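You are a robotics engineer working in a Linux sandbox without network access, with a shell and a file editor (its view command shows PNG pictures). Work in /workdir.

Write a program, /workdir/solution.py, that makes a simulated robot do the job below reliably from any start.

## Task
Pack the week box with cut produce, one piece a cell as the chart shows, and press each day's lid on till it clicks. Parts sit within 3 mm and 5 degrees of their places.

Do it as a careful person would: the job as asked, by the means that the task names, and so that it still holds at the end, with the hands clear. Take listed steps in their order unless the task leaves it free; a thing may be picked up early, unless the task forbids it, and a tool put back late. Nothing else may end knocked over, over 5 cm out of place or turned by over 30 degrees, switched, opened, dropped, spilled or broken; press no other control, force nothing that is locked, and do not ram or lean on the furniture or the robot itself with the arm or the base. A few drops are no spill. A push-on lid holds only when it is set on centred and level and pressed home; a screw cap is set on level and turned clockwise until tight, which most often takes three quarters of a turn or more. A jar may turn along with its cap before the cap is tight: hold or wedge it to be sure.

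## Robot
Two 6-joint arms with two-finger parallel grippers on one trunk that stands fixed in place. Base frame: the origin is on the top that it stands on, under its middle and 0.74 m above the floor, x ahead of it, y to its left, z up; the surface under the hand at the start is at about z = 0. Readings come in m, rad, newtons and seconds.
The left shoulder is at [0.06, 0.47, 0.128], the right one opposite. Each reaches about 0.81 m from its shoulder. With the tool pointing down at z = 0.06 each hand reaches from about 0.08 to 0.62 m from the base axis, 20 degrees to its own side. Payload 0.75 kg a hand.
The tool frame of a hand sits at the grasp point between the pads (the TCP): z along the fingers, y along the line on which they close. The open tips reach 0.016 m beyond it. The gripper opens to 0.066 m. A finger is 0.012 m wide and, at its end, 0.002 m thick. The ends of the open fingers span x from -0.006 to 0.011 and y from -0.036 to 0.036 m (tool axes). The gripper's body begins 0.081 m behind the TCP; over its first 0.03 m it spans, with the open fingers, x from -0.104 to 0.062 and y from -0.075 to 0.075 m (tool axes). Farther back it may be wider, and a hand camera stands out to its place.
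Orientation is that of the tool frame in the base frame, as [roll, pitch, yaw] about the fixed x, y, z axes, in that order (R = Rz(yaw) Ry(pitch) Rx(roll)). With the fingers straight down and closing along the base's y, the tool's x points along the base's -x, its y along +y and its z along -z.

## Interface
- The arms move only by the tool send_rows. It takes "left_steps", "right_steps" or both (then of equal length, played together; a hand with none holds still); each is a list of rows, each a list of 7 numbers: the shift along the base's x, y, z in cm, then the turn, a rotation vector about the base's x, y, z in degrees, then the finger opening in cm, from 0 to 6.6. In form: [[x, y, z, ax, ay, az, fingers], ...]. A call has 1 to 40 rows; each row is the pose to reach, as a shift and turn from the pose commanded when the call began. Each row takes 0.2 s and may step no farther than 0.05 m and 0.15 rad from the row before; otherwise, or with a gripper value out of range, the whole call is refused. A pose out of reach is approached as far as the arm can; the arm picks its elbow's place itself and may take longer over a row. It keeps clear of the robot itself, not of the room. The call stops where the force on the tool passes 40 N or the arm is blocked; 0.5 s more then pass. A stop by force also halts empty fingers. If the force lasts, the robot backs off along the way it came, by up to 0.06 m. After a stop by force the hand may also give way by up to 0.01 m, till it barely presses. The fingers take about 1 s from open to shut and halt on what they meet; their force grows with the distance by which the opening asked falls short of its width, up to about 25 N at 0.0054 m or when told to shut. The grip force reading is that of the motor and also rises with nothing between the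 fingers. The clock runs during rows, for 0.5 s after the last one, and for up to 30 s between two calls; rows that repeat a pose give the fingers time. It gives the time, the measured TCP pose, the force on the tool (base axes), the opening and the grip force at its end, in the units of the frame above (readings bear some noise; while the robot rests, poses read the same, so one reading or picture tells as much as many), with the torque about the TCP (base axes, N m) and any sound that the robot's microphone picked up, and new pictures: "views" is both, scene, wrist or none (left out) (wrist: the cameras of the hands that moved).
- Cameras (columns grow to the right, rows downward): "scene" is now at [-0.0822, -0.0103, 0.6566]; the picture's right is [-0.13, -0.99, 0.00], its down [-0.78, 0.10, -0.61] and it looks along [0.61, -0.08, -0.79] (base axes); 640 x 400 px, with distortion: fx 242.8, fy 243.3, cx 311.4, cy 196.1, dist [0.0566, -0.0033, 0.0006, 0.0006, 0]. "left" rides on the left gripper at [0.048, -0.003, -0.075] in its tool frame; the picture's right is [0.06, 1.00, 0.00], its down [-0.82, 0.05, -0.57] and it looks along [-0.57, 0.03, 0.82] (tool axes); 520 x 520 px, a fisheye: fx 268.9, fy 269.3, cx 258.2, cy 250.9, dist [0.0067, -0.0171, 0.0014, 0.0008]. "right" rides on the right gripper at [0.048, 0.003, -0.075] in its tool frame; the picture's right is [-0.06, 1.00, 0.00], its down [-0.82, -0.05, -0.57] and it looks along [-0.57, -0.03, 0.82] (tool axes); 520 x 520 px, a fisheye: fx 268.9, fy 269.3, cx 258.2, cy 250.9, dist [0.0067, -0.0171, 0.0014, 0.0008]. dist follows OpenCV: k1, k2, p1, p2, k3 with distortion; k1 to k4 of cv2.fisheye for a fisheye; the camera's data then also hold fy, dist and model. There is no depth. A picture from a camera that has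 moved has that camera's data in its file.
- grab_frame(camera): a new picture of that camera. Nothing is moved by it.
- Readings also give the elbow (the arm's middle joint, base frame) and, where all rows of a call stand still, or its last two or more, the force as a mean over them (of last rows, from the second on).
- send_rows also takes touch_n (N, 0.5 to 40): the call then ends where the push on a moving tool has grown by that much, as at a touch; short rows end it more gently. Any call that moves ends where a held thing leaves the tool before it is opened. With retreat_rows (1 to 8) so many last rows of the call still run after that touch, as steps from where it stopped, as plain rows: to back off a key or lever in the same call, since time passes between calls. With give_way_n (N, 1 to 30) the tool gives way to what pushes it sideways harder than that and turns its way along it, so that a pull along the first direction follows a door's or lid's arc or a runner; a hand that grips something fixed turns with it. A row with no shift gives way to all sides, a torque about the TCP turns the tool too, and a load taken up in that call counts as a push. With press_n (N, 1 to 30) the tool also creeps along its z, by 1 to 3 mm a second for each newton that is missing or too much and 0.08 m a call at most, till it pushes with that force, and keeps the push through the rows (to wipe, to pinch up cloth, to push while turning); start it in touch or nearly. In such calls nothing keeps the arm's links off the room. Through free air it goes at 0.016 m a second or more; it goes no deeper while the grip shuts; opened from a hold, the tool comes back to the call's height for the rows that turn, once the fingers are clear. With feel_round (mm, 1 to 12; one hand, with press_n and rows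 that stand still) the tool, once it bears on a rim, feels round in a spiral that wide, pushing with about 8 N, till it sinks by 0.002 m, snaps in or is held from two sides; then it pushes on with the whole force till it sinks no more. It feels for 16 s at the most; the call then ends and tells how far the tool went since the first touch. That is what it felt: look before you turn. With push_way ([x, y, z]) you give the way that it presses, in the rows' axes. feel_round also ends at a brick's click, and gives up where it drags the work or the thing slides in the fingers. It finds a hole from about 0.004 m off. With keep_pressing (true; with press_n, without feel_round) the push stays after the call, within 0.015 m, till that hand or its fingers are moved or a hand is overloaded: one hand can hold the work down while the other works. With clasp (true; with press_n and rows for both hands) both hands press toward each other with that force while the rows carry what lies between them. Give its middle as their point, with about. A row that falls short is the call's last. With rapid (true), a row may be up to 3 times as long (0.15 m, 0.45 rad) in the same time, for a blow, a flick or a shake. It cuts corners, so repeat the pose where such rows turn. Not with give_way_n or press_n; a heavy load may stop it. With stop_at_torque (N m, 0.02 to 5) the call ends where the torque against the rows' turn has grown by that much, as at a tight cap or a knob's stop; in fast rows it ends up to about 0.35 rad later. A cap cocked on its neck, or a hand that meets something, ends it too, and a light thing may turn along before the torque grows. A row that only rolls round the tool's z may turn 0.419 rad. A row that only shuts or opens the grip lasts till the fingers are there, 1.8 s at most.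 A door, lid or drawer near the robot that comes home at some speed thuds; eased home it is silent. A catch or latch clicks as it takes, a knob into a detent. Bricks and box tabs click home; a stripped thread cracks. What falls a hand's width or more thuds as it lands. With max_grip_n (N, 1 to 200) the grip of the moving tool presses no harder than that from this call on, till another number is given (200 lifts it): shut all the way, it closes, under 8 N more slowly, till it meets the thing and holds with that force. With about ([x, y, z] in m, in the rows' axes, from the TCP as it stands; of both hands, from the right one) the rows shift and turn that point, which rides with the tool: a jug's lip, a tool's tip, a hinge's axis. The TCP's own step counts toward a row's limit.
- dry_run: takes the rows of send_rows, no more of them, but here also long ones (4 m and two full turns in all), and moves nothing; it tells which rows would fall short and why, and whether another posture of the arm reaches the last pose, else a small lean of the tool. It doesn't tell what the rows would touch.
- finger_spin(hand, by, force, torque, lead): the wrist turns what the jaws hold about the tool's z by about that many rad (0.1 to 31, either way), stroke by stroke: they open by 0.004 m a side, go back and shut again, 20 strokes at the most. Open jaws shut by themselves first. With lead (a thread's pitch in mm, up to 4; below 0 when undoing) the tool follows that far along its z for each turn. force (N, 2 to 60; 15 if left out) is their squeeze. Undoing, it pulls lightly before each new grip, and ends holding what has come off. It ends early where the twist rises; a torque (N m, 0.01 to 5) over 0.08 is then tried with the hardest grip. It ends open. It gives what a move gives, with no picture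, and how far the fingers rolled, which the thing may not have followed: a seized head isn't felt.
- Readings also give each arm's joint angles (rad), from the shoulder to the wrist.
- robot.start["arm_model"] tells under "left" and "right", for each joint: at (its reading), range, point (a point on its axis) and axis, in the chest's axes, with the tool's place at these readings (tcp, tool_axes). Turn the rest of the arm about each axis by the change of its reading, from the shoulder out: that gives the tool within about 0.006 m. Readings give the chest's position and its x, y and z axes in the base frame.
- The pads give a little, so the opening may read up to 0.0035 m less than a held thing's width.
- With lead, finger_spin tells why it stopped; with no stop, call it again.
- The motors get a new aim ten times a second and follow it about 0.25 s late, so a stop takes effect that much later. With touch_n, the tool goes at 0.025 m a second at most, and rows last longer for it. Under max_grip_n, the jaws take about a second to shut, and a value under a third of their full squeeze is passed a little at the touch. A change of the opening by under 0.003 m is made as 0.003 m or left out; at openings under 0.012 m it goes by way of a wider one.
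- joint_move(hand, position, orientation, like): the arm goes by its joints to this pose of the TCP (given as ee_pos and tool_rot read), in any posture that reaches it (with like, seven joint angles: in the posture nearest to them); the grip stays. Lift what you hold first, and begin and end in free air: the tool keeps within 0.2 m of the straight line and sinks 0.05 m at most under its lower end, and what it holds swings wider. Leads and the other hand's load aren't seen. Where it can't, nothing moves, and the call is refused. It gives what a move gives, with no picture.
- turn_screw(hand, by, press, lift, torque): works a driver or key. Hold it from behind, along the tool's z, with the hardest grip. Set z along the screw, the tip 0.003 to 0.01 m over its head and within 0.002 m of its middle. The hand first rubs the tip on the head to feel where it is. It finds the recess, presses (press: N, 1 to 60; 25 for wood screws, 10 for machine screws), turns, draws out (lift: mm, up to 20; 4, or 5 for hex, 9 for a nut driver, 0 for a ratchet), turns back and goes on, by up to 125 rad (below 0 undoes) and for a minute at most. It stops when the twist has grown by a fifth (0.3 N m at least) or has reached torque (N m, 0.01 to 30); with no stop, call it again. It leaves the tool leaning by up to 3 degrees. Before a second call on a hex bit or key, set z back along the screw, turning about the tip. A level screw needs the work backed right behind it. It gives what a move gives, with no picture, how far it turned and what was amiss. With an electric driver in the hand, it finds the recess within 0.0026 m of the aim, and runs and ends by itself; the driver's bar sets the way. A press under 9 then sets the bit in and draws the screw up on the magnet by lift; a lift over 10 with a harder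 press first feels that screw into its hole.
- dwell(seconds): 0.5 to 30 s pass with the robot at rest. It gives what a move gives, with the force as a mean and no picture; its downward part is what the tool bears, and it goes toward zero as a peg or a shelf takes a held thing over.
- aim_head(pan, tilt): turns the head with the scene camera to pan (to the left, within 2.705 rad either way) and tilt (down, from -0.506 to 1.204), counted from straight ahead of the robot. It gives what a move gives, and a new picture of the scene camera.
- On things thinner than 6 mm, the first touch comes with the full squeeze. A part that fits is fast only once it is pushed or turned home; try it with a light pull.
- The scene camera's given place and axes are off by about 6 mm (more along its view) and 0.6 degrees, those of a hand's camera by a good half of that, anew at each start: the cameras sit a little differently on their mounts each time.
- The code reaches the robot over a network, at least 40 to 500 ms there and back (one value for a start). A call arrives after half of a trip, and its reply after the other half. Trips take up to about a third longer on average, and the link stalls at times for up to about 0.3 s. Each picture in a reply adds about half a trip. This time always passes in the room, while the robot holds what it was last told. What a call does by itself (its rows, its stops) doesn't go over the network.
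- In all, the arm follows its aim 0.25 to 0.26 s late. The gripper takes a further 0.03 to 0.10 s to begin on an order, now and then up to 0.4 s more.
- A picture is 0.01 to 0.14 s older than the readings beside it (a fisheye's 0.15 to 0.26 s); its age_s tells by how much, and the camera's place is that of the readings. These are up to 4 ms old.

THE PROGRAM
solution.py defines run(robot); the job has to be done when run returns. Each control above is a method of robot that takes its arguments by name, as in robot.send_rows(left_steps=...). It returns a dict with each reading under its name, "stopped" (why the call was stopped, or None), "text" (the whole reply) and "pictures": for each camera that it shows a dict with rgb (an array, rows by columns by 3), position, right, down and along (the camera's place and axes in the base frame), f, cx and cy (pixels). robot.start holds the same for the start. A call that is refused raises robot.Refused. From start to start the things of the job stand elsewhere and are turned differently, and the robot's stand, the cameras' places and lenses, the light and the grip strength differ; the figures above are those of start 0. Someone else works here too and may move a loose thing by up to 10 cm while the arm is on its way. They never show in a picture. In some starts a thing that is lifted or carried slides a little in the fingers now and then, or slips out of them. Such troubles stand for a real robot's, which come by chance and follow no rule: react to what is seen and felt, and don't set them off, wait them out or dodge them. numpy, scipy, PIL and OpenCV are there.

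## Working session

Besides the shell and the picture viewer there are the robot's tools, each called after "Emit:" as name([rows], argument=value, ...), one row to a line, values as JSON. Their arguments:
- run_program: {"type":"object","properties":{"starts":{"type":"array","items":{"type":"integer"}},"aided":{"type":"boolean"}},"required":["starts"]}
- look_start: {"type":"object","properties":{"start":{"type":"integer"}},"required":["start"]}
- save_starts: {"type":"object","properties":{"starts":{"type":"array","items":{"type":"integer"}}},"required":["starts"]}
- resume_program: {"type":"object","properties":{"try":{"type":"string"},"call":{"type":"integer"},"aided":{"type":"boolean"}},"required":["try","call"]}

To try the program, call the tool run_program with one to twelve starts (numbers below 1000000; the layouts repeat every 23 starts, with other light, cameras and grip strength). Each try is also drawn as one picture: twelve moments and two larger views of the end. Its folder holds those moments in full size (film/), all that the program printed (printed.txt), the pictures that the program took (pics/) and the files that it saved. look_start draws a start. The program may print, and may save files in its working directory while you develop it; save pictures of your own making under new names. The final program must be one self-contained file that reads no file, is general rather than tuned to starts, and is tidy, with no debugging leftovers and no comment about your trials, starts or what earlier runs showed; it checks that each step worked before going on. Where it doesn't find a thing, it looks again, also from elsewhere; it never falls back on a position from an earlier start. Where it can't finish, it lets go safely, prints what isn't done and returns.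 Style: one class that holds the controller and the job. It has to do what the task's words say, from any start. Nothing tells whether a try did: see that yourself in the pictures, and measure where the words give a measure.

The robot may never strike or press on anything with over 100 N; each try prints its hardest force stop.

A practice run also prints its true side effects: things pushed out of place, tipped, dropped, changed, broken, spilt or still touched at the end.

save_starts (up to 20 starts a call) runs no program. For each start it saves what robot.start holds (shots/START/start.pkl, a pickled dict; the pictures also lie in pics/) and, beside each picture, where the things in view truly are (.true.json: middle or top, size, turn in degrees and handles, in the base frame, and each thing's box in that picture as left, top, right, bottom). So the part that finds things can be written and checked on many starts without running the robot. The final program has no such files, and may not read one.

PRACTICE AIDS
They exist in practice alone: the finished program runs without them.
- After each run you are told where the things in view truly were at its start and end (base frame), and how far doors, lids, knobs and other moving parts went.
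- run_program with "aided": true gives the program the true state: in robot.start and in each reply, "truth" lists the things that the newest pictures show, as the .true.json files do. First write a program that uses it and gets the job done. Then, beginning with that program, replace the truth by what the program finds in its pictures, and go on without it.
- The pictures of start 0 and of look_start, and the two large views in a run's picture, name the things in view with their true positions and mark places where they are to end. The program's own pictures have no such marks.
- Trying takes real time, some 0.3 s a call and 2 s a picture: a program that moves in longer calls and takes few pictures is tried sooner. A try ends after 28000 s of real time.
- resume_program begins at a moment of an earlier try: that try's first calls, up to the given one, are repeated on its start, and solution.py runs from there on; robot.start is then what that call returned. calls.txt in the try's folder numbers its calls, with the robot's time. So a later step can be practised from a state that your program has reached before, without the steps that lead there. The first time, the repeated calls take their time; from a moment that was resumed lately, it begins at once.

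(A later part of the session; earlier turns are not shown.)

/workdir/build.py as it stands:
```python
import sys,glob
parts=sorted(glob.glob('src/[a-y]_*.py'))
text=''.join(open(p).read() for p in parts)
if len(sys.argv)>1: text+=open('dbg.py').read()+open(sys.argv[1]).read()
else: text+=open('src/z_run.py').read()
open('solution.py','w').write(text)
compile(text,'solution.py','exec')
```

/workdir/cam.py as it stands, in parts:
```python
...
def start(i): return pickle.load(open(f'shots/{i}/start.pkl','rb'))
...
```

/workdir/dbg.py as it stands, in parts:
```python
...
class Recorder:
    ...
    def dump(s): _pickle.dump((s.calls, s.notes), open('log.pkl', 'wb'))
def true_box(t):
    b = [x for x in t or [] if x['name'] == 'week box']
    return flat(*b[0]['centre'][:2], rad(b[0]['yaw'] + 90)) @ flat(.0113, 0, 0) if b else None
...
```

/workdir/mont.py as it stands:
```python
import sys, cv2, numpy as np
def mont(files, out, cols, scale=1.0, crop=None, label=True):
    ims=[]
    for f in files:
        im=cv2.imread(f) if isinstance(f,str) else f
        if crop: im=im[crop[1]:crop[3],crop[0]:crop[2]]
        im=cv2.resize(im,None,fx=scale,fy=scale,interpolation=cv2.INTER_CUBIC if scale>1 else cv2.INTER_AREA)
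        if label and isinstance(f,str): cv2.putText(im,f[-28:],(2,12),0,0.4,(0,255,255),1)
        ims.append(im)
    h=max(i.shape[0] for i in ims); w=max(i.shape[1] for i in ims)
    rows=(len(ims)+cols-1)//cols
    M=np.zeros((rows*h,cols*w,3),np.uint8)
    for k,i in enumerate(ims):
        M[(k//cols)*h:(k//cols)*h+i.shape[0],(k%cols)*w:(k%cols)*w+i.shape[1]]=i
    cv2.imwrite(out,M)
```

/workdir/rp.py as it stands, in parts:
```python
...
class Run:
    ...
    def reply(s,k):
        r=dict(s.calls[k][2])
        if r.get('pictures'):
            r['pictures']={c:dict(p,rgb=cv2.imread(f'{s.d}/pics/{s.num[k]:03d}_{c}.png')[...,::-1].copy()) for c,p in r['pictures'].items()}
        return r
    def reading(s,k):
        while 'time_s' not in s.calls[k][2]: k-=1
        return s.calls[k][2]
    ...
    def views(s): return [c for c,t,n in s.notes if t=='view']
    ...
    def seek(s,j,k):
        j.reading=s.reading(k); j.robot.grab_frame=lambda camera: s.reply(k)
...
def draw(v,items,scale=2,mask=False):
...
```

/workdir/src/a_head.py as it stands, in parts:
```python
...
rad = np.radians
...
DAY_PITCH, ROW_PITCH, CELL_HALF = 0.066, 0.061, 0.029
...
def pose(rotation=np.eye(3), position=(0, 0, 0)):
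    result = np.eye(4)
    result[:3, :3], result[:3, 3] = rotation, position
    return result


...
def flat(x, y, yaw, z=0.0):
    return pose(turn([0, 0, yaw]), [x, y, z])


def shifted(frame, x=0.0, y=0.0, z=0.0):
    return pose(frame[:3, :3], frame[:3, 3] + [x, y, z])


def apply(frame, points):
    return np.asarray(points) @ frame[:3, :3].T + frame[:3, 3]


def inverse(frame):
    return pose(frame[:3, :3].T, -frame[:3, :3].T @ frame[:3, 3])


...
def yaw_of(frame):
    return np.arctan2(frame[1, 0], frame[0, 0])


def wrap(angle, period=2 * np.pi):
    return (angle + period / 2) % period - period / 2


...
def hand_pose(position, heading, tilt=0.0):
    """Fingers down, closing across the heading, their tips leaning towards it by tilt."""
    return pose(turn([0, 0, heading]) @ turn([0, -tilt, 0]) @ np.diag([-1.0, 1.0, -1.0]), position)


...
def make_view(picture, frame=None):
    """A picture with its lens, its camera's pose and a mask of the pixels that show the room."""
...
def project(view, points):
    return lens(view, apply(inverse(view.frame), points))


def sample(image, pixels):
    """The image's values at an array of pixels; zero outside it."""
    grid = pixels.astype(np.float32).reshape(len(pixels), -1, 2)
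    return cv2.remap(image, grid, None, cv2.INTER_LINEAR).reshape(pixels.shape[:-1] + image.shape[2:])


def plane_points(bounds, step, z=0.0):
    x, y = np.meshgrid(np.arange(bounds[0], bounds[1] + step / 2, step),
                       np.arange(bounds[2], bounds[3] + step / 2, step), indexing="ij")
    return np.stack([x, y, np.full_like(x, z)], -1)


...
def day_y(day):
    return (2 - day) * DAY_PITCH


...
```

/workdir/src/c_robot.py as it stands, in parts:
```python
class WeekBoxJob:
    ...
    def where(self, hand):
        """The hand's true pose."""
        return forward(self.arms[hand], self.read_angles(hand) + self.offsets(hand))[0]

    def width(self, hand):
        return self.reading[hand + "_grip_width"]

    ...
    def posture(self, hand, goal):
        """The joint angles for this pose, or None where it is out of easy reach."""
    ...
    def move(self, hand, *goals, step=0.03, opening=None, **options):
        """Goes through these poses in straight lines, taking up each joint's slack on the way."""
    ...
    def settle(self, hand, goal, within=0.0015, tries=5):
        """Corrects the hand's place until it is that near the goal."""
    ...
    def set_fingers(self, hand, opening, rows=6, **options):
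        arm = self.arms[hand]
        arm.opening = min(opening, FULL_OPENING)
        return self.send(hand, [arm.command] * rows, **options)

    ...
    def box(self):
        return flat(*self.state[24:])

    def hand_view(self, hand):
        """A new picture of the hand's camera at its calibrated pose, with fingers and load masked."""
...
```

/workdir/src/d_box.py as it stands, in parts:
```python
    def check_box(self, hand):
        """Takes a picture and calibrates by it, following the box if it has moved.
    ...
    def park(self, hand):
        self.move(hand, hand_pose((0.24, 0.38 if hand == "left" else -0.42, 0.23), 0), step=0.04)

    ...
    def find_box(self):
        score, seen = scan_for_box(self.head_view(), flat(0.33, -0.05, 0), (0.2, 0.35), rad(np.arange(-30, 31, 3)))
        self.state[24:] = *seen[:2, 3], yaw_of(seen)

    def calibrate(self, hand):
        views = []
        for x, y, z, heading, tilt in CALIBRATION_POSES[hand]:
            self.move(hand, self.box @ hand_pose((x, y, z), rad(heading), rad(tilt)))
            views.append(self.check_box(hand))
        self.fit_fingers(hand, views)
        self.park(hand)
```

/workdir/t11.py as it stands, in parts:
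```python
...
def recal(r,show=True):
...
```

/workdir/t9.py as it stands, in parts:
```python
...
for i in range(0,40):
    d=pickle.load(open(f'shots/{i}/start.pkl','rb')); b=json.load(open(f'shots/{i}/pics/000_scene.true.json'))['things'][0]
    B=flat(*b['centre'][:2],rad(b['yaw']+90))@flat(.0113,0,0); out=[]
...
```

View /workdir/v/a.png

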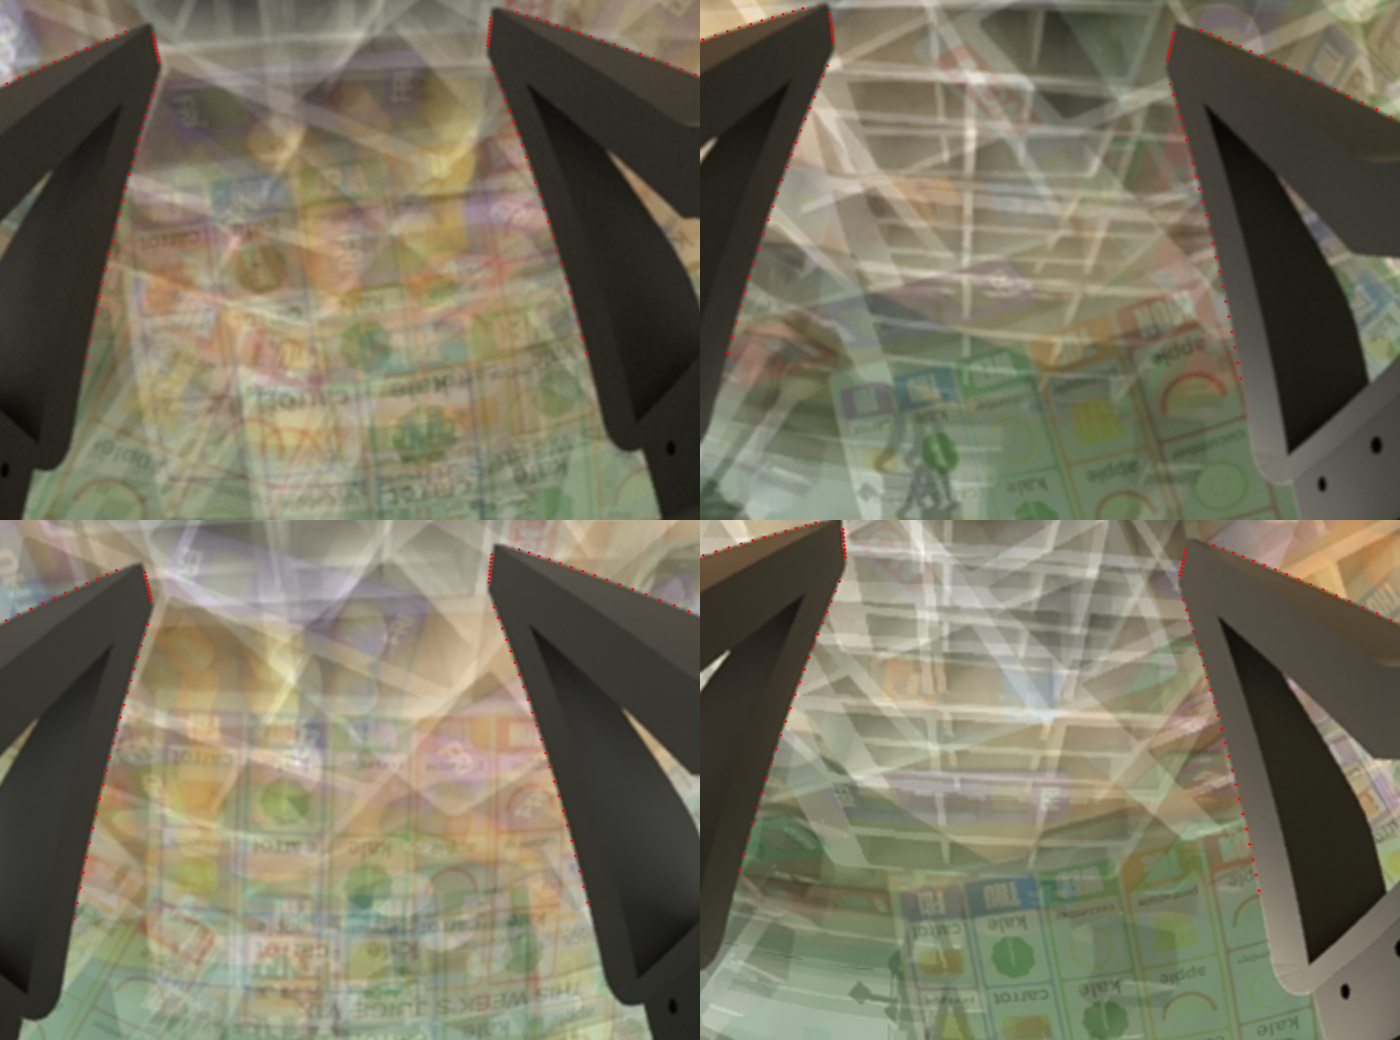

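```bash
cd /workdir && cat > t13.py <<'EOF'
from t11 import *
def cube(t):
    s=np.array(t['size'])/2; P=[]
    for a in (-1,1):
        for b in (-1,1):
            u=np.linspace(-1,1,14); o=np.ones(14)
            P+=[np.c_[u,a*o,b*o],np.c_[a*o,u,b*o],np.c_[a*o,b*o,u]]
    return apply(flat(*t['centre'][:2],rad(t['yaw']),t['centre'][2]),np.vstack(P)*s)
def closeups(name):
    r=Run(name); j=recal(r,False); T=r.calls[0][2]['truth']; C=j.box@inverse(true_box(T)); V=[]
    for k in r.views()[11:]:
        r.seek(j,k); v=j.hand_view('left'); v.where=j.where('left'); V.append(v)
    return r,j,T,C,V
if __name__=='__main__':
  r,j,T,C,V=closeups('006_start2'); ims=[]
  for v in V[4:]:
    t=min(T[1:],key=lambda t:np.linalg.norm(t['centre']-apply(v.where,[.02,0,.05])))
    im=draw(v,[(apply(C,cube(t)),(255,0,0))],2); c=(project(v,apply(C,t['centre']))*2).astype(int); im=cv2.copyMakeBorder(im,200,200,200,200,0); ims.append(im[c[1]+40:c[1]+360,c[0]+40:c[0]+360])
  mont([ims[i*3+k] for k in range(3) for i in range(5)],'v/a.png',5)
EOF
python3 t13.py
```

```text
before [ 4.4  0.9  0.5 -0.6 -3.2  0.9] [1.3 3.6 5.  0.5 0.8 1. ]
after [ 4.4  1.2 -0.4 -0.8 -3.3  0.9] [1.2 1.7 1.3 0.2 0.2 0.4]
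before [ 4.9 -1.8 -2.6 -0.5  3.9 -0.6] [1.8 3.8 5.1 0.5 0.8 1. ]
after [ 5.  -1.7 -1.7 -0.2  3.3 -0.1] [1.6 2.  1.3 0.2 0.3 0.5]
```

View /workdir/v/a.png

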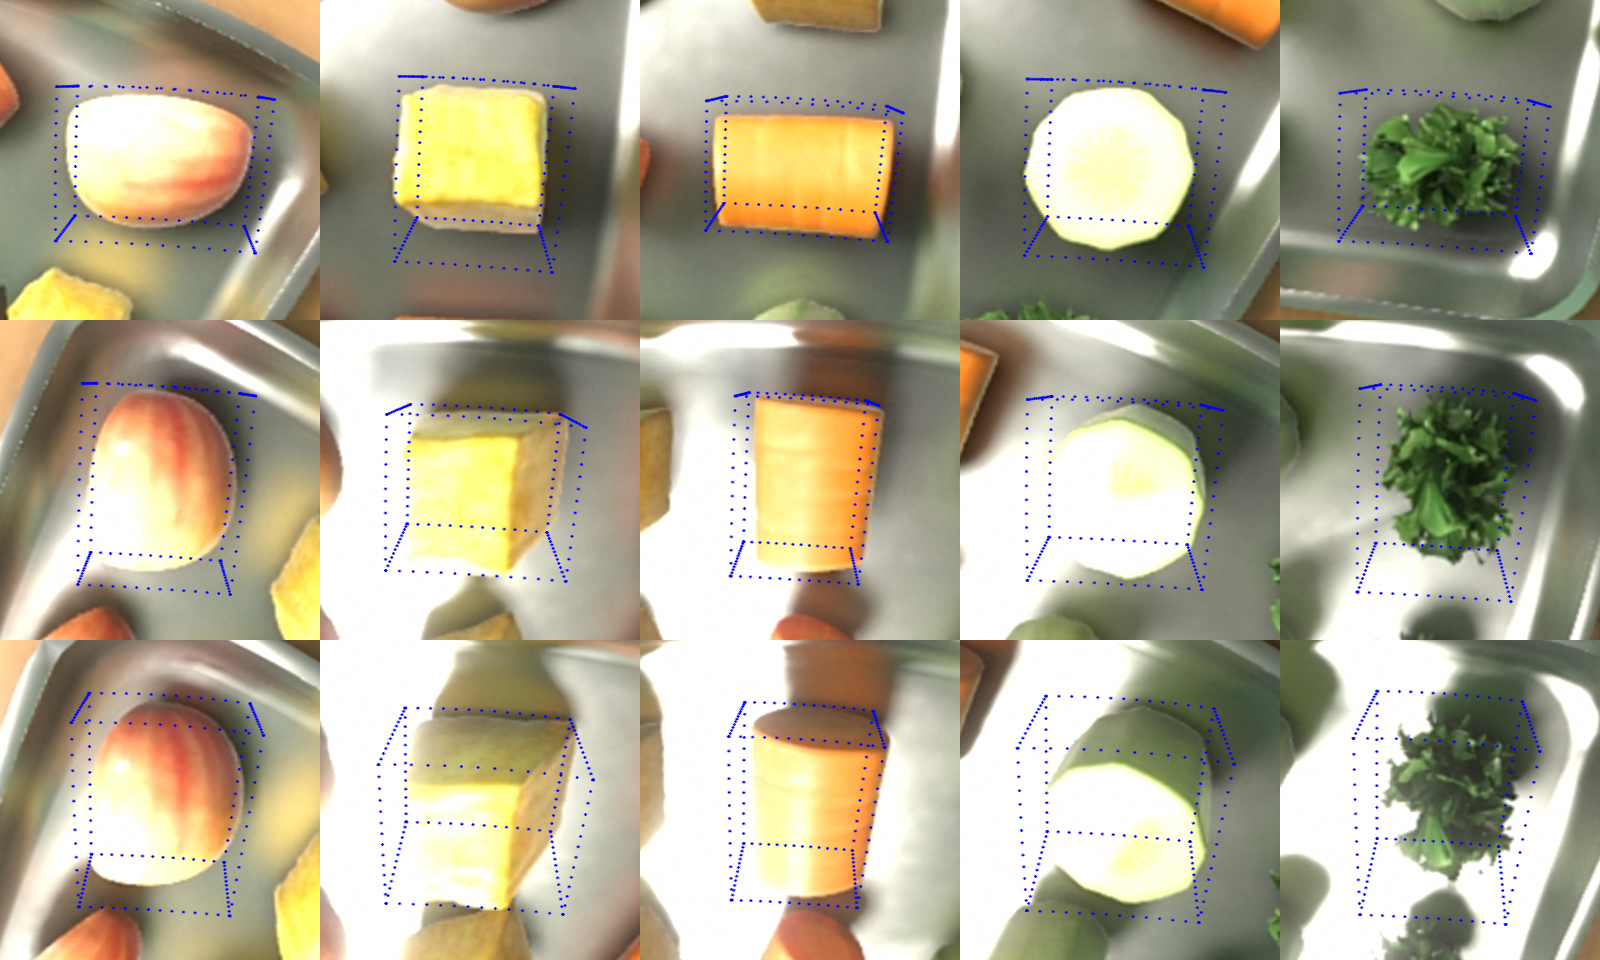

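```bash
cd /workdir && cat > e2.py <<'EOF'
GR={'apple':(0,.005,.041),'pine':(90,.024,.037),'carr':(0,.009,.033),'cucu':(0,.022,.044),'kale':(0,.013,.037)}
class J(Logged):
    def things(self,hand):
        v=self.check_box(hand); T=self.robot.truth
        if true_box(T) is not None: self.TB=true_box(T)
        C=self.box@inverse(self.TB); out=[]
        for t in T:
            if t['name']!='week box': out.append(dict(t,centre=apply(C,t['centre']),yaw=t['yaw']+np.degrees(yaw_of(C))))
        return out
    def near(self,hand,n,p):
        T=[t for t in self.things(hand) if t['name'].startswith(n)]
        return min(T,key=lambda t:np.linalg.norm(t['centre'][:2]-p[:2]))
    def rel(self,hand,n,tag):
        W=self.where(hand); t=self.near(hand,n,W[:3,3]); print(' ',tag,'w%.1f g%.1f'%(self.width(hand)*1000,self.reading[hand+'_grip_force']),'inhand',(apply(inverse(W),t['centre'])*1000).round(),'tilt',t['tilt'],'z%.0f'%(W[2,3]*1000),'F',self.reading[hand+'_contact_force'],self.reading['stopped'] or '')
    def transfer(self,hand,n,t,day,row,hd,depth):
        off,hz,w=GR[n]; cell=apply(self.box,[(row-1)*ROW_PITCH,day_y(day),0]); h2=yaw_of(self.box)+rad(hd)
        for tilt in rad([0,5,10,15,20,25,30]):
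            if self.posture(hand,hand_pose(cell+[0,0,.05],h2,tilt)) is not None and self.posture(hand,hand_pose(cell+[0,0,.11],h2,tilt)) is not None: break
        def G(t):
            h=wrap(rad(t['yaw']+off)-rad(-50),np.pi)+rad(-50)
            return hand_pose((*t['centre'][:2],.004+hz),h,tilt)
        print(n,day,row,'tilt',round(np.degrees(tilt)))
        self.move(hand,shifted(G(t),z=.11),shifted(G(t),z=.06),opening=w+.014)
        t=self.near(hand,n,t['centre']); g=G(t)
        self.move(hand,shifted(g,z=.04)); self.settle(hand,shifted(g,z=.04))
        self.move(hand,g,step=.012); self.rel(hand,n,'down')
        self.set_fingers(hand,0,rows=8,max_grip_n=5); self.rel(hand,n,'shut')
        self.move(hand,shifted(g,z=.05),step=.015); self.rel(hand,n,'lift')
        p=hand_pose(cell+[0,0,.068+hz],h2,tilt)
        self.move(hand,pose(g[:3,:3],[*g[:2,3],p[2,3]+.005]),p); self.rel(hand,n,'over')
        cell=apply(self.box,[(row-1)*ROW_PITCH,day_y(day),0]); p=hand_pose(cell+[0,0,.068+hz],h2,tilt); self.settle(hand,p)
        self.move(hand,hand_pose(cell+[0,0,.06-depth],h2,tilt),step=.008); self.rel(hand,n,'in')
        self.set_fingers(hand,self.width(hand)+.005,rows=5); self.rel(hand,n,'open')
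        self.move(hand,hand_pose(cell+[0,0,.11],h2,tilt),step=.015)
        t=self.near(hand,n,cell); print('  end',((t['centre']-cell)*1000).round(),t['tilt'],t['foot_top_z'])
def run(robot):
    np.set_printoptions(suppress=True,linewidth=200)
    R=Recorder(robot); j=J(R); j.TB=true_box(robot.start['truth'])
    try:
        j.park('left'); j.park('right'); j.find_box()
        j.calibrate('right'); j.calibrate('left')
        T=[t for t in robot.start['truth'] if t['name']!='week box']
        for n,day,row,hd,depth in (('apple',0,0,-45,.012),('cucu',0,1,-45,.012),('kale',0,2,-45,.015),('pine',1,0,-90,.012),('carr',1,1,-90,.016)):
            t=sorted([t for t in T if t['name'].startswith(n)],key=lambda t:-t['centre'][1])[1]
            j.transfer('left',n,t,day,row,hd,depth)
        j.park('left')
    except Exception: _tb.print_exc()
    finally: R.dump()
EOF
python3 build.py e2.py
```

```text
(no output)
```

Emit:
run_program(starts=[2,4], aided=true)

```text
start 2: the program ran to its end; ended at 223 s after 123 calls; force stops 0; side effects: none; picture: runs/007_start2/film.png
truly, at the start (base frame, m): week box middle [0.248, -0.162, 0.03], turned -86.0 degrees; kale floret middle [0.486, 0.228, 0.023], turned -86.0 degrees; cucumber round middle [0.421, 0.23, 0.024], turned -70.0 degrees; apple wedge middle [0.229, 0.235, 0.018], turned -69.0 degrees; carrot stub middle [0.357, 0.229, 0.019], turned -91.0 degrees; apple wedge middle [0.227, 0.161, 0.018], turned -109.0 degrees; pineapple cube middle [0.295, 0.23, 0.025], turned -91.0 degrees; pineapple cube middle [0.293, 0.159, 0.025], turned -67.0 degrees; kale floret middle [0.485, 0.157, 0.023], turned -92.0 degrees; cucumber round middle [0.421, 0.158, 0.024], turned -105.0 degrees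; apple wedge middle [0.228, 0.09, 0.018], turned -110.0 degrees; carrot stub middle [0.355, 0.159, 0.019], turned -112.0 degrees; kale floret middle [0.482, 0.083, 0.023], turned -109.0 degrees; cucumber round middle [0.417, 0.086, 0.024], turned -71.0 degrees; pineapple cube middle [0.289, 0.091, 0.025], turned -106.0 degrees; carrot stub middle [0.355, 0.089, 0.019], turned -71.0 degrees
truly, at the end (base frame, m): week box middle [0.248, -0.162, 0.03], turned -86.0 degrees; kale floret middle [0.486, 0.228, 0.023], turned -86.0 degrees; cucumber round middle [0.421, 0.23, 0.024], turned -70.0 degrees; apple wedge middle [0.229, 0.235, 0.018], turned -69.0 degrees; carrot stub middle [0.358, 0.229, 0.019], turned -91.0 degrees; apple wedge middle [0.186, -0.034, 0.018], turned -41.0 degrees; pineapple cube middle [0.295, 0.23, 0.025], turned -91.0 degrees; pineapple cube middle [0.195, -0.1, 0.025], turned -175.0 degrees; kale floret middle [0.309, -0.025, 0.023], turned -41.0 degrees; cucumber round middle [0.248, -0.028, 0.024], turned -41.0 degrees; apple wedge middle [0.228, 0.09, 0.018], turned -110.0 degrees; carrot stub middle [0.254, -0.098, 0.019], turned -86.0 degrees; kale floret middle [0.482, 0.083, 0.023], turned -109.0 degrees; cucumber round middle [0.417, 0.086, 0.024], turned -71.0 degrees; pineapple cube middle [0.289, 0.091, 0.025], turned -106.0 degrees; carrot stub middle [0.355, 0.089, 0.019], turned -71.0 degrees
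apple 0 0 tilt 0
  down w55.0 g0.0 inhand [-0.  0. -8.] tilt 0 z10 F [-0.5, -0.5, -1.0] 
  shut w25.9 g6.9 inhand [  1.  -3. -13.] tilt 23 z11 F [0.1, 1.1, -0.1] 
  lift w25.9 g6.5 inhand [  1.  -3. -13.] tilt 24 z60 F [1.2, -3.2, -1.9] 
  over w25.9 g6.0 inhand [  1.  -2. -13.] tilt 24 z73 F [-2.8, 8.6, -3.8] 
  in w25.9 g6.4 inhand [  2.  -1. -13.] tilt 24 z49 F [1.2, -1.2, -1.4] 
  open w30.7 g0.0 inhand [ 2. -2. 31.] tilt 0 z49 F [0.4, -2.8, -0.6] 
  end [-3.  0. 18.] 0 [0.004, 0.032]
cucu 0 1 tilt 0
  down w57.9 g0.1 inhand [1. 1. 1.] tilt 0 z25 F [2.4, -2.3, 0.1] 
  shut w40.3 g3.7 inhand [ 1. -1.  1.] tilt 0 z25 F [1.8, -2.6, -0.6] 
  lift w40.3 g3.7 inhand [ 2. -1.  2.] tilt 0 z74 F [1.8, -0.6, -2.5] 
  over w40.3 g3.4 inhand [2. 1. 2.] tilt 0 z91 F [-1.3, 2.0, -2.5] 
  in w40.3 g3.9 inhand [ 2. -0.  2.] tilt 0 z48 F [0.4, -0.9, -1.3] 
  open w45.1 g0.1 inhand [ 1.  1. 24.] tilt 0 z48 F [-0.9, 1.3, -1.7] 
  end [-2.  1. 24.] 0 [0.004, 0.043]
kale 0 2 tilt 5
  down w51.2 g0.1 inhand [-0.  1. -6.] tilt 0 z17 F [-4.8, 3.2, -2.2] 
  shut w33.6 g4.5 inhand [-0. -2. -5.] tilt 0 z18 F [-4.7, 2.7, 0.4] 
  lift w33.6 g4.7 inhand [-1. -3. -5.] tilt 0 z68 F [6.0, -3.9, 0.5] 
  over w33.6 g4.1 inhand [-1. -0. -5.] tilt 0 z82 F [2.4, -4.9, 0.3] 
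  in w33.6 g4.7 inhand [-1.  0. -6.] tilt 0 z45 F [-2.7, 5.3, -2.4] 
  open w38.7 g0.0 inhand [ 3. -1. 22.] tilt 0 z46 F [0.2, -1.1, 0.4] 
  end [-2.  0. 23.] 0 [0.004, 0.042]
pine 1 0 tilt 10
  down w50.6 g0.1 inhand [-0.  0.  3.] tilt 0 z28 F [0.8, -1.2, -0.1] 
  shut w33.3 g4.1 inhand [-0.  3.  3.] tilt 0 z28 F [0.0, 0.0, 1.0] 
  lift w33.3 g4.3 inhand [-1.  3.  3.] tilt 0 z78 F [-4.1, 4.0, -1.8] 
  over w33.3 g4.1 inhand [-2.  1.  4.] tilt 0 z89 F [-2.3, 7.2, -3.2] 
  in w33.3 g4.3 inhand [-1.  1.  5.] tilt 0 z45 F [2.5, -12.2, 1.1] 
  open w38.4 g0.1 inhand [ 0.  1. 19.] tilt 0 z44 F [-0.2, 0.7, -2.1] 
  end [ 1. -0. 25.] 0 [0.004, 0.045]
carr 1 1 tilt 15
  down w47.4 g0.1 inhand [-3. -0. -6.] tilt 0 z13 F [5.1, -4.1, -0.3] 
  shut w30.7 g5.9 inhand [-4. -2. -6.] tilt 1 z12 F [5.8, -4.8, 0.1] 
  lift w30.7 g5.8 inhand [-3. -1. -6.] tilt 1 z62 F [-1.6, 1.9, -1.7] 
  over w30.7 g5.8 inhand [-3. -1. -6.] tilt 4 z73 F [-3.6, 9.5, -4.2] 
  in w30.7 g5.6 inhand [-3. -1. -6.] tilt 3 z45 F [-0.9, 2.7, -0.9] 
  open w35.8 g0.0 inhand [ 5. -1. 24.] tilt 0 z44 F [3.2, -9.9, 0.1] 
  end [-1. -3. 19.] 0 [0.004, 0.034]

start 4: the program ran to its end; ended at 236 s after 128 calls; force stops 0; side effects: none; picture: runs/007_start4/film.png
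truly, at the start (base frame, m): week box middle [0.284, -0.165, 0.03], turned -93.0 degrees; kale floret middle [0.495, 0.252, 0.023], turned -82.0 degrees; cucumber round middle [0.43, 0.25, 0.024], turned -66.0 degrees; apple wedge middle [0.238, 0.24, 0.018], turned -65.0 degrees; carrot stub middle [0.367, 0.244, 0.019], turned -87.0 degrees; apple wedge middle [0.242, 0.166, 0.018], turned -105.0 degrees; pineapple cube middle [0.304, 0.24, 0.025], turned -86.0 degrees; pineapple cube middle [0.307, 0.169, 0.025], turned -63.0 degrees; kale floret middle [0.499, 0.181, 0.023], turned -88.0 degrees; cucumber round middle [0.435, 0.177, 0.024], turned -100.0 degrees; apple wedge middle [0.248, 0.095, 0.018], turned -106.0 degrees; carrot stub middle [0.37, 0.174, 0.019], turned -108.0 degrees; kale floret middle [0.502, 0.108, 0.023], turned -105.0 degrees; cucumber round middle [0.437, 0.105, 0.024], turned -67.0 degrees; pineapple cube middle [0.309, 0.1, 0.025], turned -102.0 degrees; carrot stub middle [0.374, 0.103, 0.019], turned -67.0 degrees
truly, at the end (base frame, m): week box middle [0.284, -0.165, 0.03], turned -93.0 degrees; kale floret middle [0.495, 0.253, 0.023], turned -82.0 degrees; cucumber round middle [0.43, 0.25, 0.024], turned -66.0 degrees; apple wedge middle [0.238, 0.24, 0.018], turned -65.0 degrees; carrot stub middle [0.367, 0.244, 0.019], turned -86.0 degrees; apple wedge middle [0.245, 0.166, 0.018], turned -104.0 degrees; pineapple cube middle [0.304, 0.24, 0.025], turned -86.0 degrees; pineapple cube middle [0.239, -0.096, 0.025], turned 180.0 degrees; kale floret middle [0.362, -0.035, 0.023], turned -51.0 degrees; cucumber round middle [0.301, -0.035, 0.024], turned -50.0 degrees; apple wedge middle [0.248, 0.095, 0.018], turned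 -106.0 degrees; carrot stub middle [0.297, -0.1, 0.019], turned -92.0 degrees; kale floret middle [0.502, 0.108, 0.023], turned -105.0 degrees; cucumber round middle [0.437, 0.105, 0.024], turned -67.0 degrees; pineapple cube middle [0.309, 0.1, 0.025], turned -102.0 degrees; carrot stub middle [0.374, 0.103, 0.019], turned -67.0 degrees
apple 0 0 tilt 0
  down w55.0 g0.1 inhand [-0.  1. -9.] tilt 0 z9 F [2.6, -1.8, 0.1] 
  shut w35.9 g3.9 inhand [ 1. -2. -9.] tilt 2 z9 F [2.2, -3.2, 0.9] 
  lift w19.4 g0.2 inhand [ 2.  2. 26.] tilt 0 z44 F [0.4, -1.1, 0.6] stopped in row 3 (left hand): the held thing left the tool; the commanded pose is now the measured one
  over w0.0 g11.4 inhand [87. 90. 52.] tilt 0 z70 F [-2.8, 7.3, -1.8] 
  in w0.0 g11.6 inhand [89. 90. 27.] tilt 0 z46 F [3.8, -8.6, 1.9] 
  open w6.0 g0.0 inhand [89. 89. 28.] tilt 0 z46 F [-2.9, 7.2, -2.1] 
  end [  8. 126.  18.] 0 [0.004, 0.032]
cucu 0 1 tilt 5
  down w57.6 g0.3 inhand [ 0. -1.  3.] tilt 0 z27 F [1.7, -1.0, -0.6] 
  shut w40.1 g3.7 inhand [-1.  0.  2.] tilt 0 z26 F [2.4, -0.8, 0.3] 
  lift w40.1 g3.6 inhand [-0.  0.  3.] tilt 0 z74 F [-4.5, 2.2, -3.9] 
  over w40.1 g3.4 inhand [-1.  1.  4.] tilt 1 z91 F [2.3, -6.2, 1.2] 
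  in w40.1 g3.8 inhand [-0.  1.  3.] tilt 0 z47 F [-2.1, 5.0, -2.5] 
  open w45.1 g0.1 inhand [ 1. -2. 23.] tilt 0 z47 F [1.3, -2.8, 0.6] 
  end [-1. -1. 24.] 0 [0.004, 0.043]
kale 0 2 tilt 15
  down w51.1 g0.0 inhand [-24. -12.   1.] tilt 0 z18 F [-3.5, 0.8, -0.9] 
  shut w33.5 g3.8 inhand [-23. -13.   2.] tilt 0 z19 F [1.4, -0.9, 0.7] 
  lift w33.5 g3.9 inhand [-13. -12.  47.] tilt 0 z65 F [-0.9, 0.7, -1.9] 
  over w33.5 g3.2 inhand [-0.  0. -4.] tilt 1 z82 F [0.5, 0.0, -0.2] 
  in w33.5 g3.7 inhand [-1. -0. -5.] tilt 0 z45 F [-0.8, 2.4, -1.8] 
  open w38.5 g0.1 inhand [ 8.  2. 21.] tilt 0 z45 F [-0.8, 0.5, -0.4] 
  end [-1.  2. 23.] 0 [0.004, 0.042]
pine 1 0 tilt 15
  down w51.5 g0.1 inhand [ 2. -0.  3.] tilt 0 z29 F [2.8, -3.6, -1.4] 
  shut w33.3 g5.5 inhand [2. 2. 3.] tilt 0 z29 F [-0.2, -1.6, 0.8] 
  lift w33.3 g5.7 inhand [2. 2. 4.] tilt 0 z80 F [-2.4, 5.4, -3.0] 
  over w33.3 g5.7 inhand [1. 2. 4.] tilt 1 z90 F [-4.2, 12.9, -3.2] 
  in w33.3 g6.0 inhand [2. 0. 5.] tilt 0 z51 F [4.2, -10.6, 1.0] 
  open w38.3 g0.0 inhand [ 6.  1. 23.] tilt 0 z49 F [-2.0, 3.3, -2.5] 
  end [ 1.  1. 25.] 0 [0.004, 0.045]
carr 1 1 tilt 25
  down w47.3 g0.1 inhand [-4.  0. -6.] tilt 0 z12 F [3.4, -2.8, -1.8] 
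  shut w31.0 g3.9 inhand [-4. -1. -5.] tilt 0 z13 F [3.7, -2.1, -0.1] 
  lift w31.0 g4.5 inhand [-4. -1. -5.] tilt 1 z64 F [0.2, -0.7, -0.8] 
  over w31.0 g4.7 inhand [-3. -0. -5.] tilt 0 z78 F [-5.3, 10.1, -3.4] 
  in w31.0 g4.3 inhand [-4. -1. -5.] tilt 0 z42 F [-0.2, -0.9, -0.7] 
  open w36.0 g0.0 inhand [ 9. -1. 22.] tilt 0 z42 F [2.4, -4.9, 0.5] 
  end [-2. -0. 19.] 0 [0.004, 0.034]
```

```bash
cd /workdir && cat > t14.py <<'EOF'
from rp import *
ims=[]
for n in ('007_start2','007_start4'):
    r=Run(n); ks=r.views()[11:]
    for k in ks[:5]+[ks[8]]:
        ims.append(r.reply(k)['pictures']['left']['rgb'][120:400,120:400,::-1].copy())
mont(ims,'v/a.png',4,1.45)
EOF
python3 t14.py
```

```text
(no output)
```

View /workdir/v/a.png

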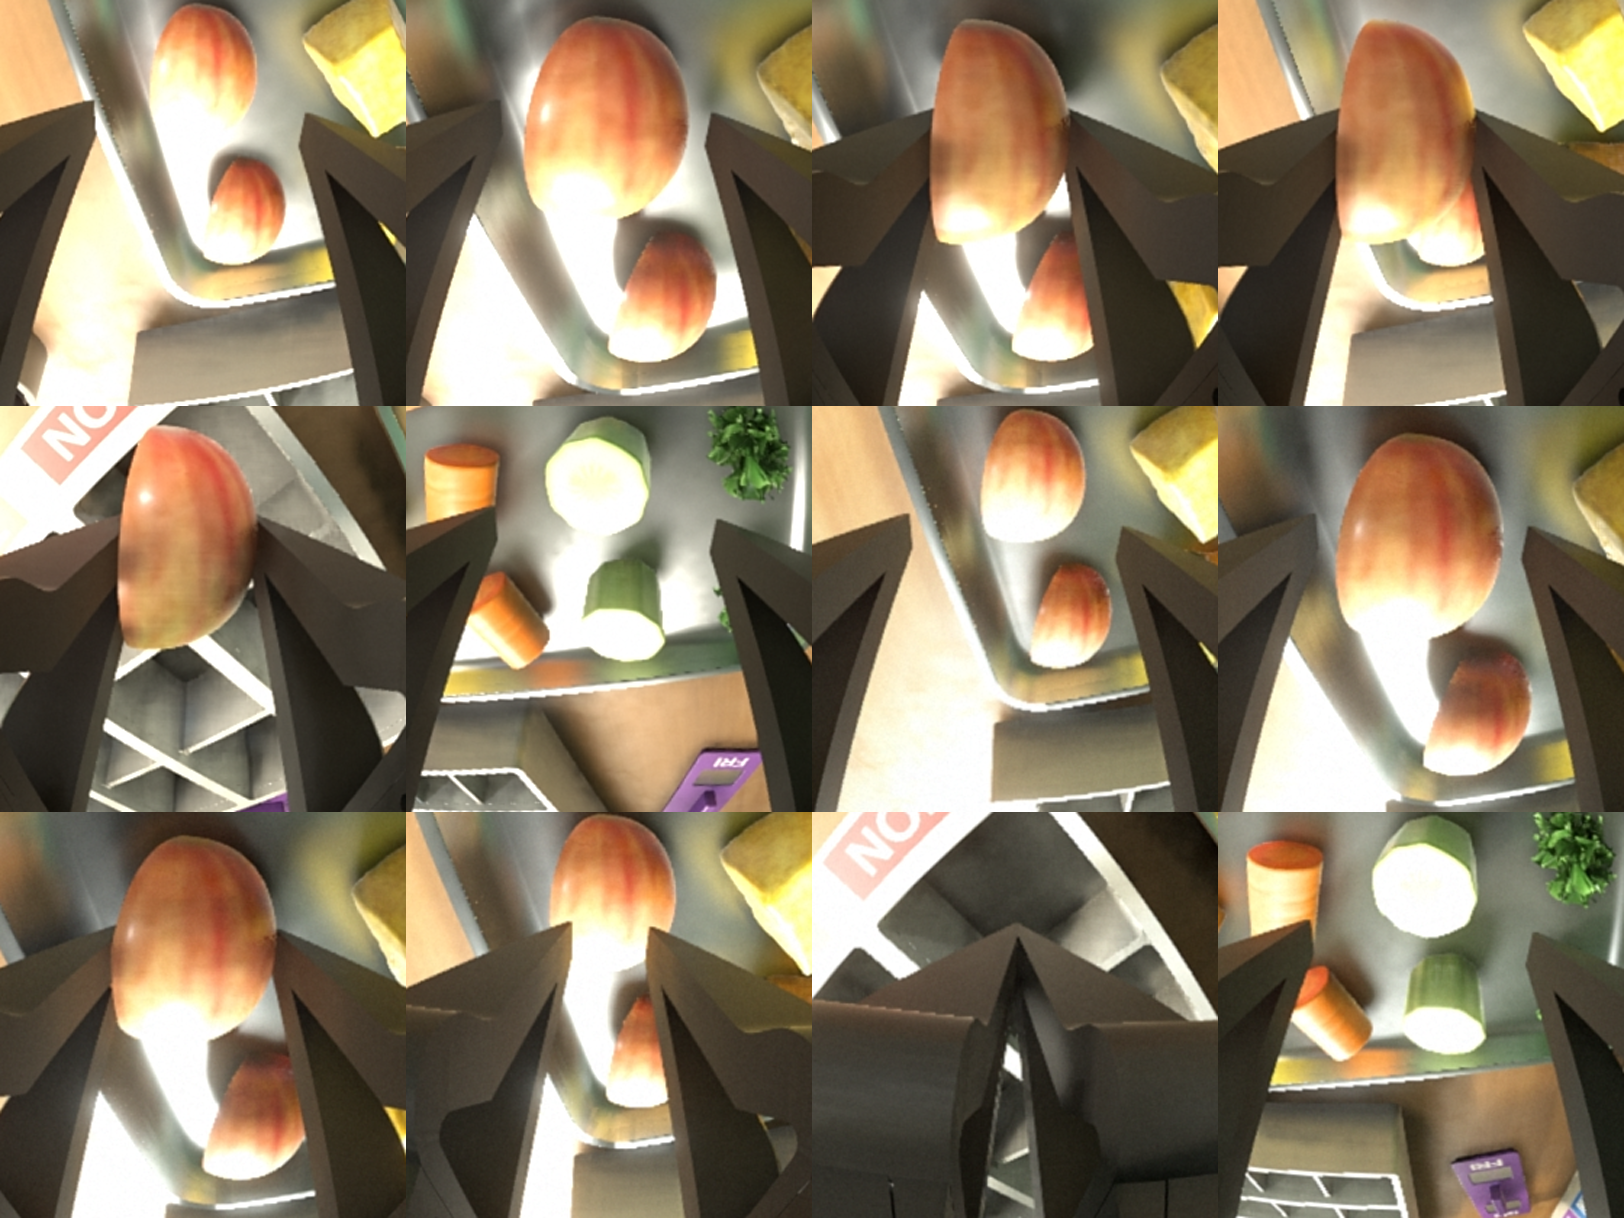

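```bash
cd /workdir && sed -e '/^def run/,$d' e2.py > e3.py && cat >> e3.py <<'EOF'
def trial(j,n,p,off,hz,w,force,dx=0,dy=0):
    hand='left'
    def G(t):
        h=wrap(rad(t['yaw']+off)-rad(-50),np.pi)+rad(-50)
        return hand_pose((*apply(flat(*t['centre'][:2],rad(t['yaw'])),[dx,dy,0])[:2],.004+hz),h,0)
    t=j.near(hand,n,p); j.move(hand,shifted(G(t),z=.06),opening=min(w+.014,.066))
    t=j.near(hand,n,p); g=G(t); j.settle(hand,shifted(g,z=.04)); j.move(hand,g,step=.012)
    z=j.where(hand)[2,3]
    j.set_fingers(hand,0,rows=8,max_grip_n=force); w0=j.width(hand)
    ok=j.move(hand,shifted(g,z=.05),shifted(g,z=.05,x=.03),shifted(g,z=.05),step=.015); W=j.where(hand); t=j.near(hand,n,p)
    print(n,off,hz,force,dy,'z%.0f w%.1f %.1f g%.1f'%(z*1000,w0*1000,j.width(hand)*1000,j.reading['left_grip_force']),(apply(inverse(W),t['centre'])*1000).round(),t['tilt'],'' if ok else 'LOST')
    if ok: j.move(hand,shifted(g,z=.001),step=.012)
    j.set_fingers(hand,min(w+.014,.066)); j.move(hand,shifted(g,z=.06),step=.015)
def run(robot):
    np.set_printoptions(suppress=True,linewidth=200)
    R=Recorder(robot); j=J(R); j.TB=true_box(robot.start['truth'])
    try:
        j.park('left'); j.park('right'); j.find_box()
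        j.calibrate('right'); j.calibrate('left')
        T=[t for t in robot.start['truth'] if t['name']!='week box']
        P=lambda n,k: sorted([t for t in T if t['name'].startswith(n)],key=lambda t:-t['centre'][1])[k]
        for n in ('apple','pine','carr'):
            t=P(n,0); c=np.array(t['centre'])
            for h,tl,back,z in ((0,40,.05,.06),(-20,30,0,.06),(20,30,0,.06)):
                g=hand_pose((*c[:2],z),rad(t['yaw']+h),rad(tl))@pose(position=(0,0,-back)); g[2,3]=z
                if j.posture('left',g) is None: print('unreach'); continue
                j.move('left',shifted(g,z=.03),g); j.check_box('left')
        j.move('left',hand_pose((.25,.17,.12),rad(-90)))
        for k,(off,hz,f,dy) in enumerate(((0,.005,5,0),(0,.005,9,0),(0,.002,5,0),(0,.002,15,0),(0,.009,9,0),(90,.004,5,-.003),(90,.004,9,-.003),(90,.009,6,-.003))):
            trial(j,'apple',np.array(P('apple',k%2)['centre']),off,hz,.041 if off==0 else .053,f,0,dy)
        for n in ('pine','kale'):
            off,hz,w=GR[n]
            for f in (4,25,4): trial(j,n,np.array(P(n,0)['centre']),off,hz,w,f)
        j.park('left')
    except Exception: _tb.print_exc()
    finally: R.dump()
EOF
python3 build.py e3.py
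```

```text
(no output)
```

Emit:
run_program(starts=[4,5], aided=true)

```text
start 4: the program ran to its end; ended at 409 s after 205 calls; force stops 0; side effects: none; picture: runs/008_start4/film.png
truly, at the start (base frame, m): week box middle [0.284, -0.165, 0.03], turned -93.0 degrees; kale floret middle [0.495, 0.252, 0.023], turned -82.0 degrees; cucumber round middle [0.43, 0.25, 0.024], turned -66.0 degrees; apple wedge middle [0.238, 0.24, 0.018], turned -65.0 degrees; carrot stub middle [0.367, 0.244, 0.019], turned -87.0 degrees; apple wedge middle [0.242, 0.166, 0.018], turned -105.0 degrees; pineapple cube middle [0.304, 0.24, 0.025], turned -86.0 degrees; pineapple cube middle [0.307, 0.169, 0.025], turned -63.0 degrees; kale floret middle [0.499, 0.181, 0.023], turned -88.0 degrees; cucumber round middle [0.435, 0.177, 0.024], turned -100.0 degrees; apple wedge middle [0.248, 0.095, 0.018], turned -106.0 degrees; carrot stub middle [0.37, 0.174, 0.019], turned -108.0 degrees; kale floret middle [0.502, 0.108, 0.023], turned -105.0 degrees; cucumber round middle [0.437, 0.105, 0.024], turned -67.0 degrees; pineapple cube middle [0.309, 0.1, 0.025], turned -102.0 degrees; carrot stub middle [0.374, 0.103, 0.019], turned -67.0 degrees
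truly, at the end (base frame, m): week box middle [0.284, -0.165, 0.03], turned -93.0 degrees; kale floret middle [0.489, 0.255, 0.023], turned -81.0 degrees; cucumber round middle [0.426, 0.25, 0.024], turned -66.0 degrees; apple wedge middle [0.228, 0.248, 0.018], turned -62.0 degrees; carrot stub middle [0.363, 0.245, 0.019], turned -86.0 degrees; apple wedge middle [0.23, 0.178, 0.018], turned -105.0 degrees; pineapple cube middle [0.298, 0.248, 0.025], turned -84.0 degrees; pineapple cube middle [0.304, 0.17, 0.025], turned -63.0 degrees; kale floret middle [0.495, 0.182, 0.023], turned -88.0 degrees; cucumber round middle [0.432, 0.178, 0.024], turned -100.0 degrees; apple wedge middle [0.245, 0.096, 0.018], turned -106.0 degrees; carrot stub middle [0.366, 0.174, 0.019], turned -108.0 degrees; kale floret middle [0.499, 0.108, 0.023], turned -105.0 degrees; cucumber round middle [0.434, 0.106, 0.024], turned -67.0 degrees; pineapple cube middle [0.305, 0.101, 0.025], turned -102.0 degrees; carrot stub middle [0.371, 0.104, 0.019], turned -67.0 degrees
apple 0 0.005 5 0 z9 w25.8 25.8 g5.3 [ -0.  -2. -15.] 23 
apple 0 0.005 9 0 z9 w25.4 25.4 g7.2 [  3.  -2. -16.] 23 
apple 0 0.002 5 0 z6 w25.5 25.5 g5.4 [  2.  -2. -18.] 23 
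apple 0 0.002 15 0 z7 w24.7 24.7 g14.5 [  1.  -2. -17.] 23 
apple 0 0.009 9 0 z14 w34.7 10.5 g0.0 [ 2.  4. 31.] 0 LOST
apple 90 0.004 5 -0.003 z7 w51.2 51.2 g5.1 [ -4.   1. -11.] 0 
apple 90 0.004 9 -0.003 z8 w50.9 50.9 g7.9 [-3.  1. -9.] 0 
apple 90 0.009 6 -0.003 z13 w49.4 24.1 g0.0 [-2.  1. 29.] 0 LOST
pine 90 0.024 4 0 z28 w33.9 33.9 g2.1 [0. 3. 3.] 0 
pine 90 0.024 25 0 z28 w31.7 31.7 g26.0 [-0.  3.  3.] 0 
pine 90 0.024 4 0 z28 w33.5 33.5 g4.8 [1. 2. 3.] 0 
kale 0 0.013 4 0 z17 w33.9 33.9 g3.9 [ 2. -1. -5.] 1 
kale 0 0.013 25 0 z16 w32.5 32.5 g25.5 [ 0. -1. -7.] 0 
kale 0 0.013 4 0 z17 w34.2 34.2 g4.5 [-0. -1. -6.] 1

start 5: the program ran to its end; ended at 377 s after 204 calls; force stops 0; side effects: none; picture: runs/008_start5/film.png
truly, at the start (base frame, m): week box middle [0.264, -0.164, 0.03], turned -88.0 degrees; kale floret middle [0.48, 0.261, 0.023], turned -81.0 degrees; cucumber round middle [0.414, 0.258, 0.024], turned -65.0 degrees; apple wedge middle [0.223, 0.245, 0.018], turned -64.0 degrees; carrot stub middle [0.351, 0.251, 0.019], turned -86.0 degrees; apple wedge middle [0.228, 0.172, 0.018], turned -104.0 degrees; pineapple cube middle [0.289, 0.246, 0.025], turned -86.0 degrees; pineapple cube middle [0.293, 0.175, 0.025], turned -62.0 degrees; kale floret middle [0.484, 0.19, 0.023], turned -87.0 degrees; cucumber round middle [0.421, 0.185, 0.024], turned -99.0 degrees; apple wedge middle [0.235, 0.1, 0.018], turned -105.0 degrees; carrot stub middle [0.356, 0.181, 0.019], turned -107.0 degrees; kale floret middle [0.489, 0.117, 0.023], turned -104.0 degrees; cucumber round middle [0.424, 0.113, 0.024], turned -66.0 degrees; pineapple cube middle [0.295, 0.107, 0.025], turned -101.0 degrees; carrot stub middle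 [0.361, 0.11, 0.019], turned -66.0 degrees
truly, at the end (base frame, m): week box middle [0.264, -0.164, 0.03], turned -88.0 degrees; kale floret middle [0.48, 0.262, 0.023], turned -79.0 degrees; cucumber round middle [0.414, 0.257, 0.024], turned -65.0 degrees; apple wedge middle [0.225, 0.25, 0.018], turned -64.0 degrees; carrot stub middle [0.351, 0.251, 0.019], turned -86.0 degrees; apple wedge middle [0.231, 0.179, 0.018], turned -103.0 degrees; pineapple cube middle [0.29, 0.252, 0.025], turned -83.0 degrees; pineapple cube middle [0.3, 0.177, 0.025], turned -64.0 degrees; kale floret middle [0.485, 0.19, 0.023], turned -87.0 degrees; cucumber round middle [0.421, 0.185, 0.024], turned -99.0 degrees; apple wedge middle [0.235, 0.1, 0.018], turned -105.0 degrees; carrot stub middle [0.356, 0.181, 0.019], turned -107.0 degrees; kale floret middle [0.489, 0.117, 0.023], turned -104.0 degrees; cucumber round middle [0.424, 0.113, 0.024], turned -66.0 degrees; pineapple cube middle [0.296, 0.106, 0.025], turned -101.0 degrees; carrot stub middle [0.361, 0.11, 0.019], turned -66.0 degrees
apple 0 0.005 5 0 z9 w25.7 25.7 g6.2 [ -0.  -0. -15.] 24 
apple 0 0.005 9 0 z9 w35.5 1.8 g0.0 [ 1.  7. 31.] 0 LOST
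apple 0 0.002 5 0 z5 w25.5 25.5 g3.8 [ -2.   0. -19.] 23 
apple 0 0.002 15 0 z6 w24.6 24.6 g14.8 [  1.  -1. -17.] 23 
apple 0 0.009 9 0 z13 w34.7 14.4 g0.1 [ 2.  5. 31.] 0 LOST
apple 90 0.004 5 -0.003 z7 w51.2 51.2 g5.6 [ -3.   1. -10.] 0 
apple 90 0.004 9 -0.003 z7 w51.1 51.1 g4.9 [ -4.   1. -10.] 0 
apple 90 0.009 6 -0.003 z13 w48.0 25.0 g0.0 [-2.  2. 33.] 0 LOST
pine 90 0.024 4 0 z28 w33.8 33.8 g3.9 [0. 2. 4.] 0 
pine 90 0.024 25 0 z28 w32.1 32.1 g21.3 [-1.  2.  3.] 1 
pine 90 0.024 4 0 z28 w33.5 33.5 g4.8 [-0.  2.  4.] 0 
kale 0 0.013 4 0 z17 w33.5 33.5 g6.5 [ 1.  1. -6.] 1 
kale 0 0.013 25 0 z17 w32.2 32.2 g22.1 [-0.  1. -6.] 0 
kale 0 0.013 4 0 z17 w33.7 33.7 g4.8 [ 2.  1. -6.] 0
```

```bash
cd /workdir && cat > t15.py <<'EOF'
from rp import *
ims=[]
for i in range(0,24):
    d=pickle.load(open(f'shots/{i}/start.pkl','rb')); v=make_view(d['pictures']['scene'])
    P=plane_points((.1,.68,-.62,.0),.002,.009)[::-1,::-1]
    im=sample(v.rgb,project(v,P))[...,::-1].copy(); cv2.putText(im,str(i),(5,15),0,.6,(0,255,255),2); ims.append(im)
mont(ims,'v/a.png',6,.85)
EOF
python3 t15.py
```

```text
(no output)
```

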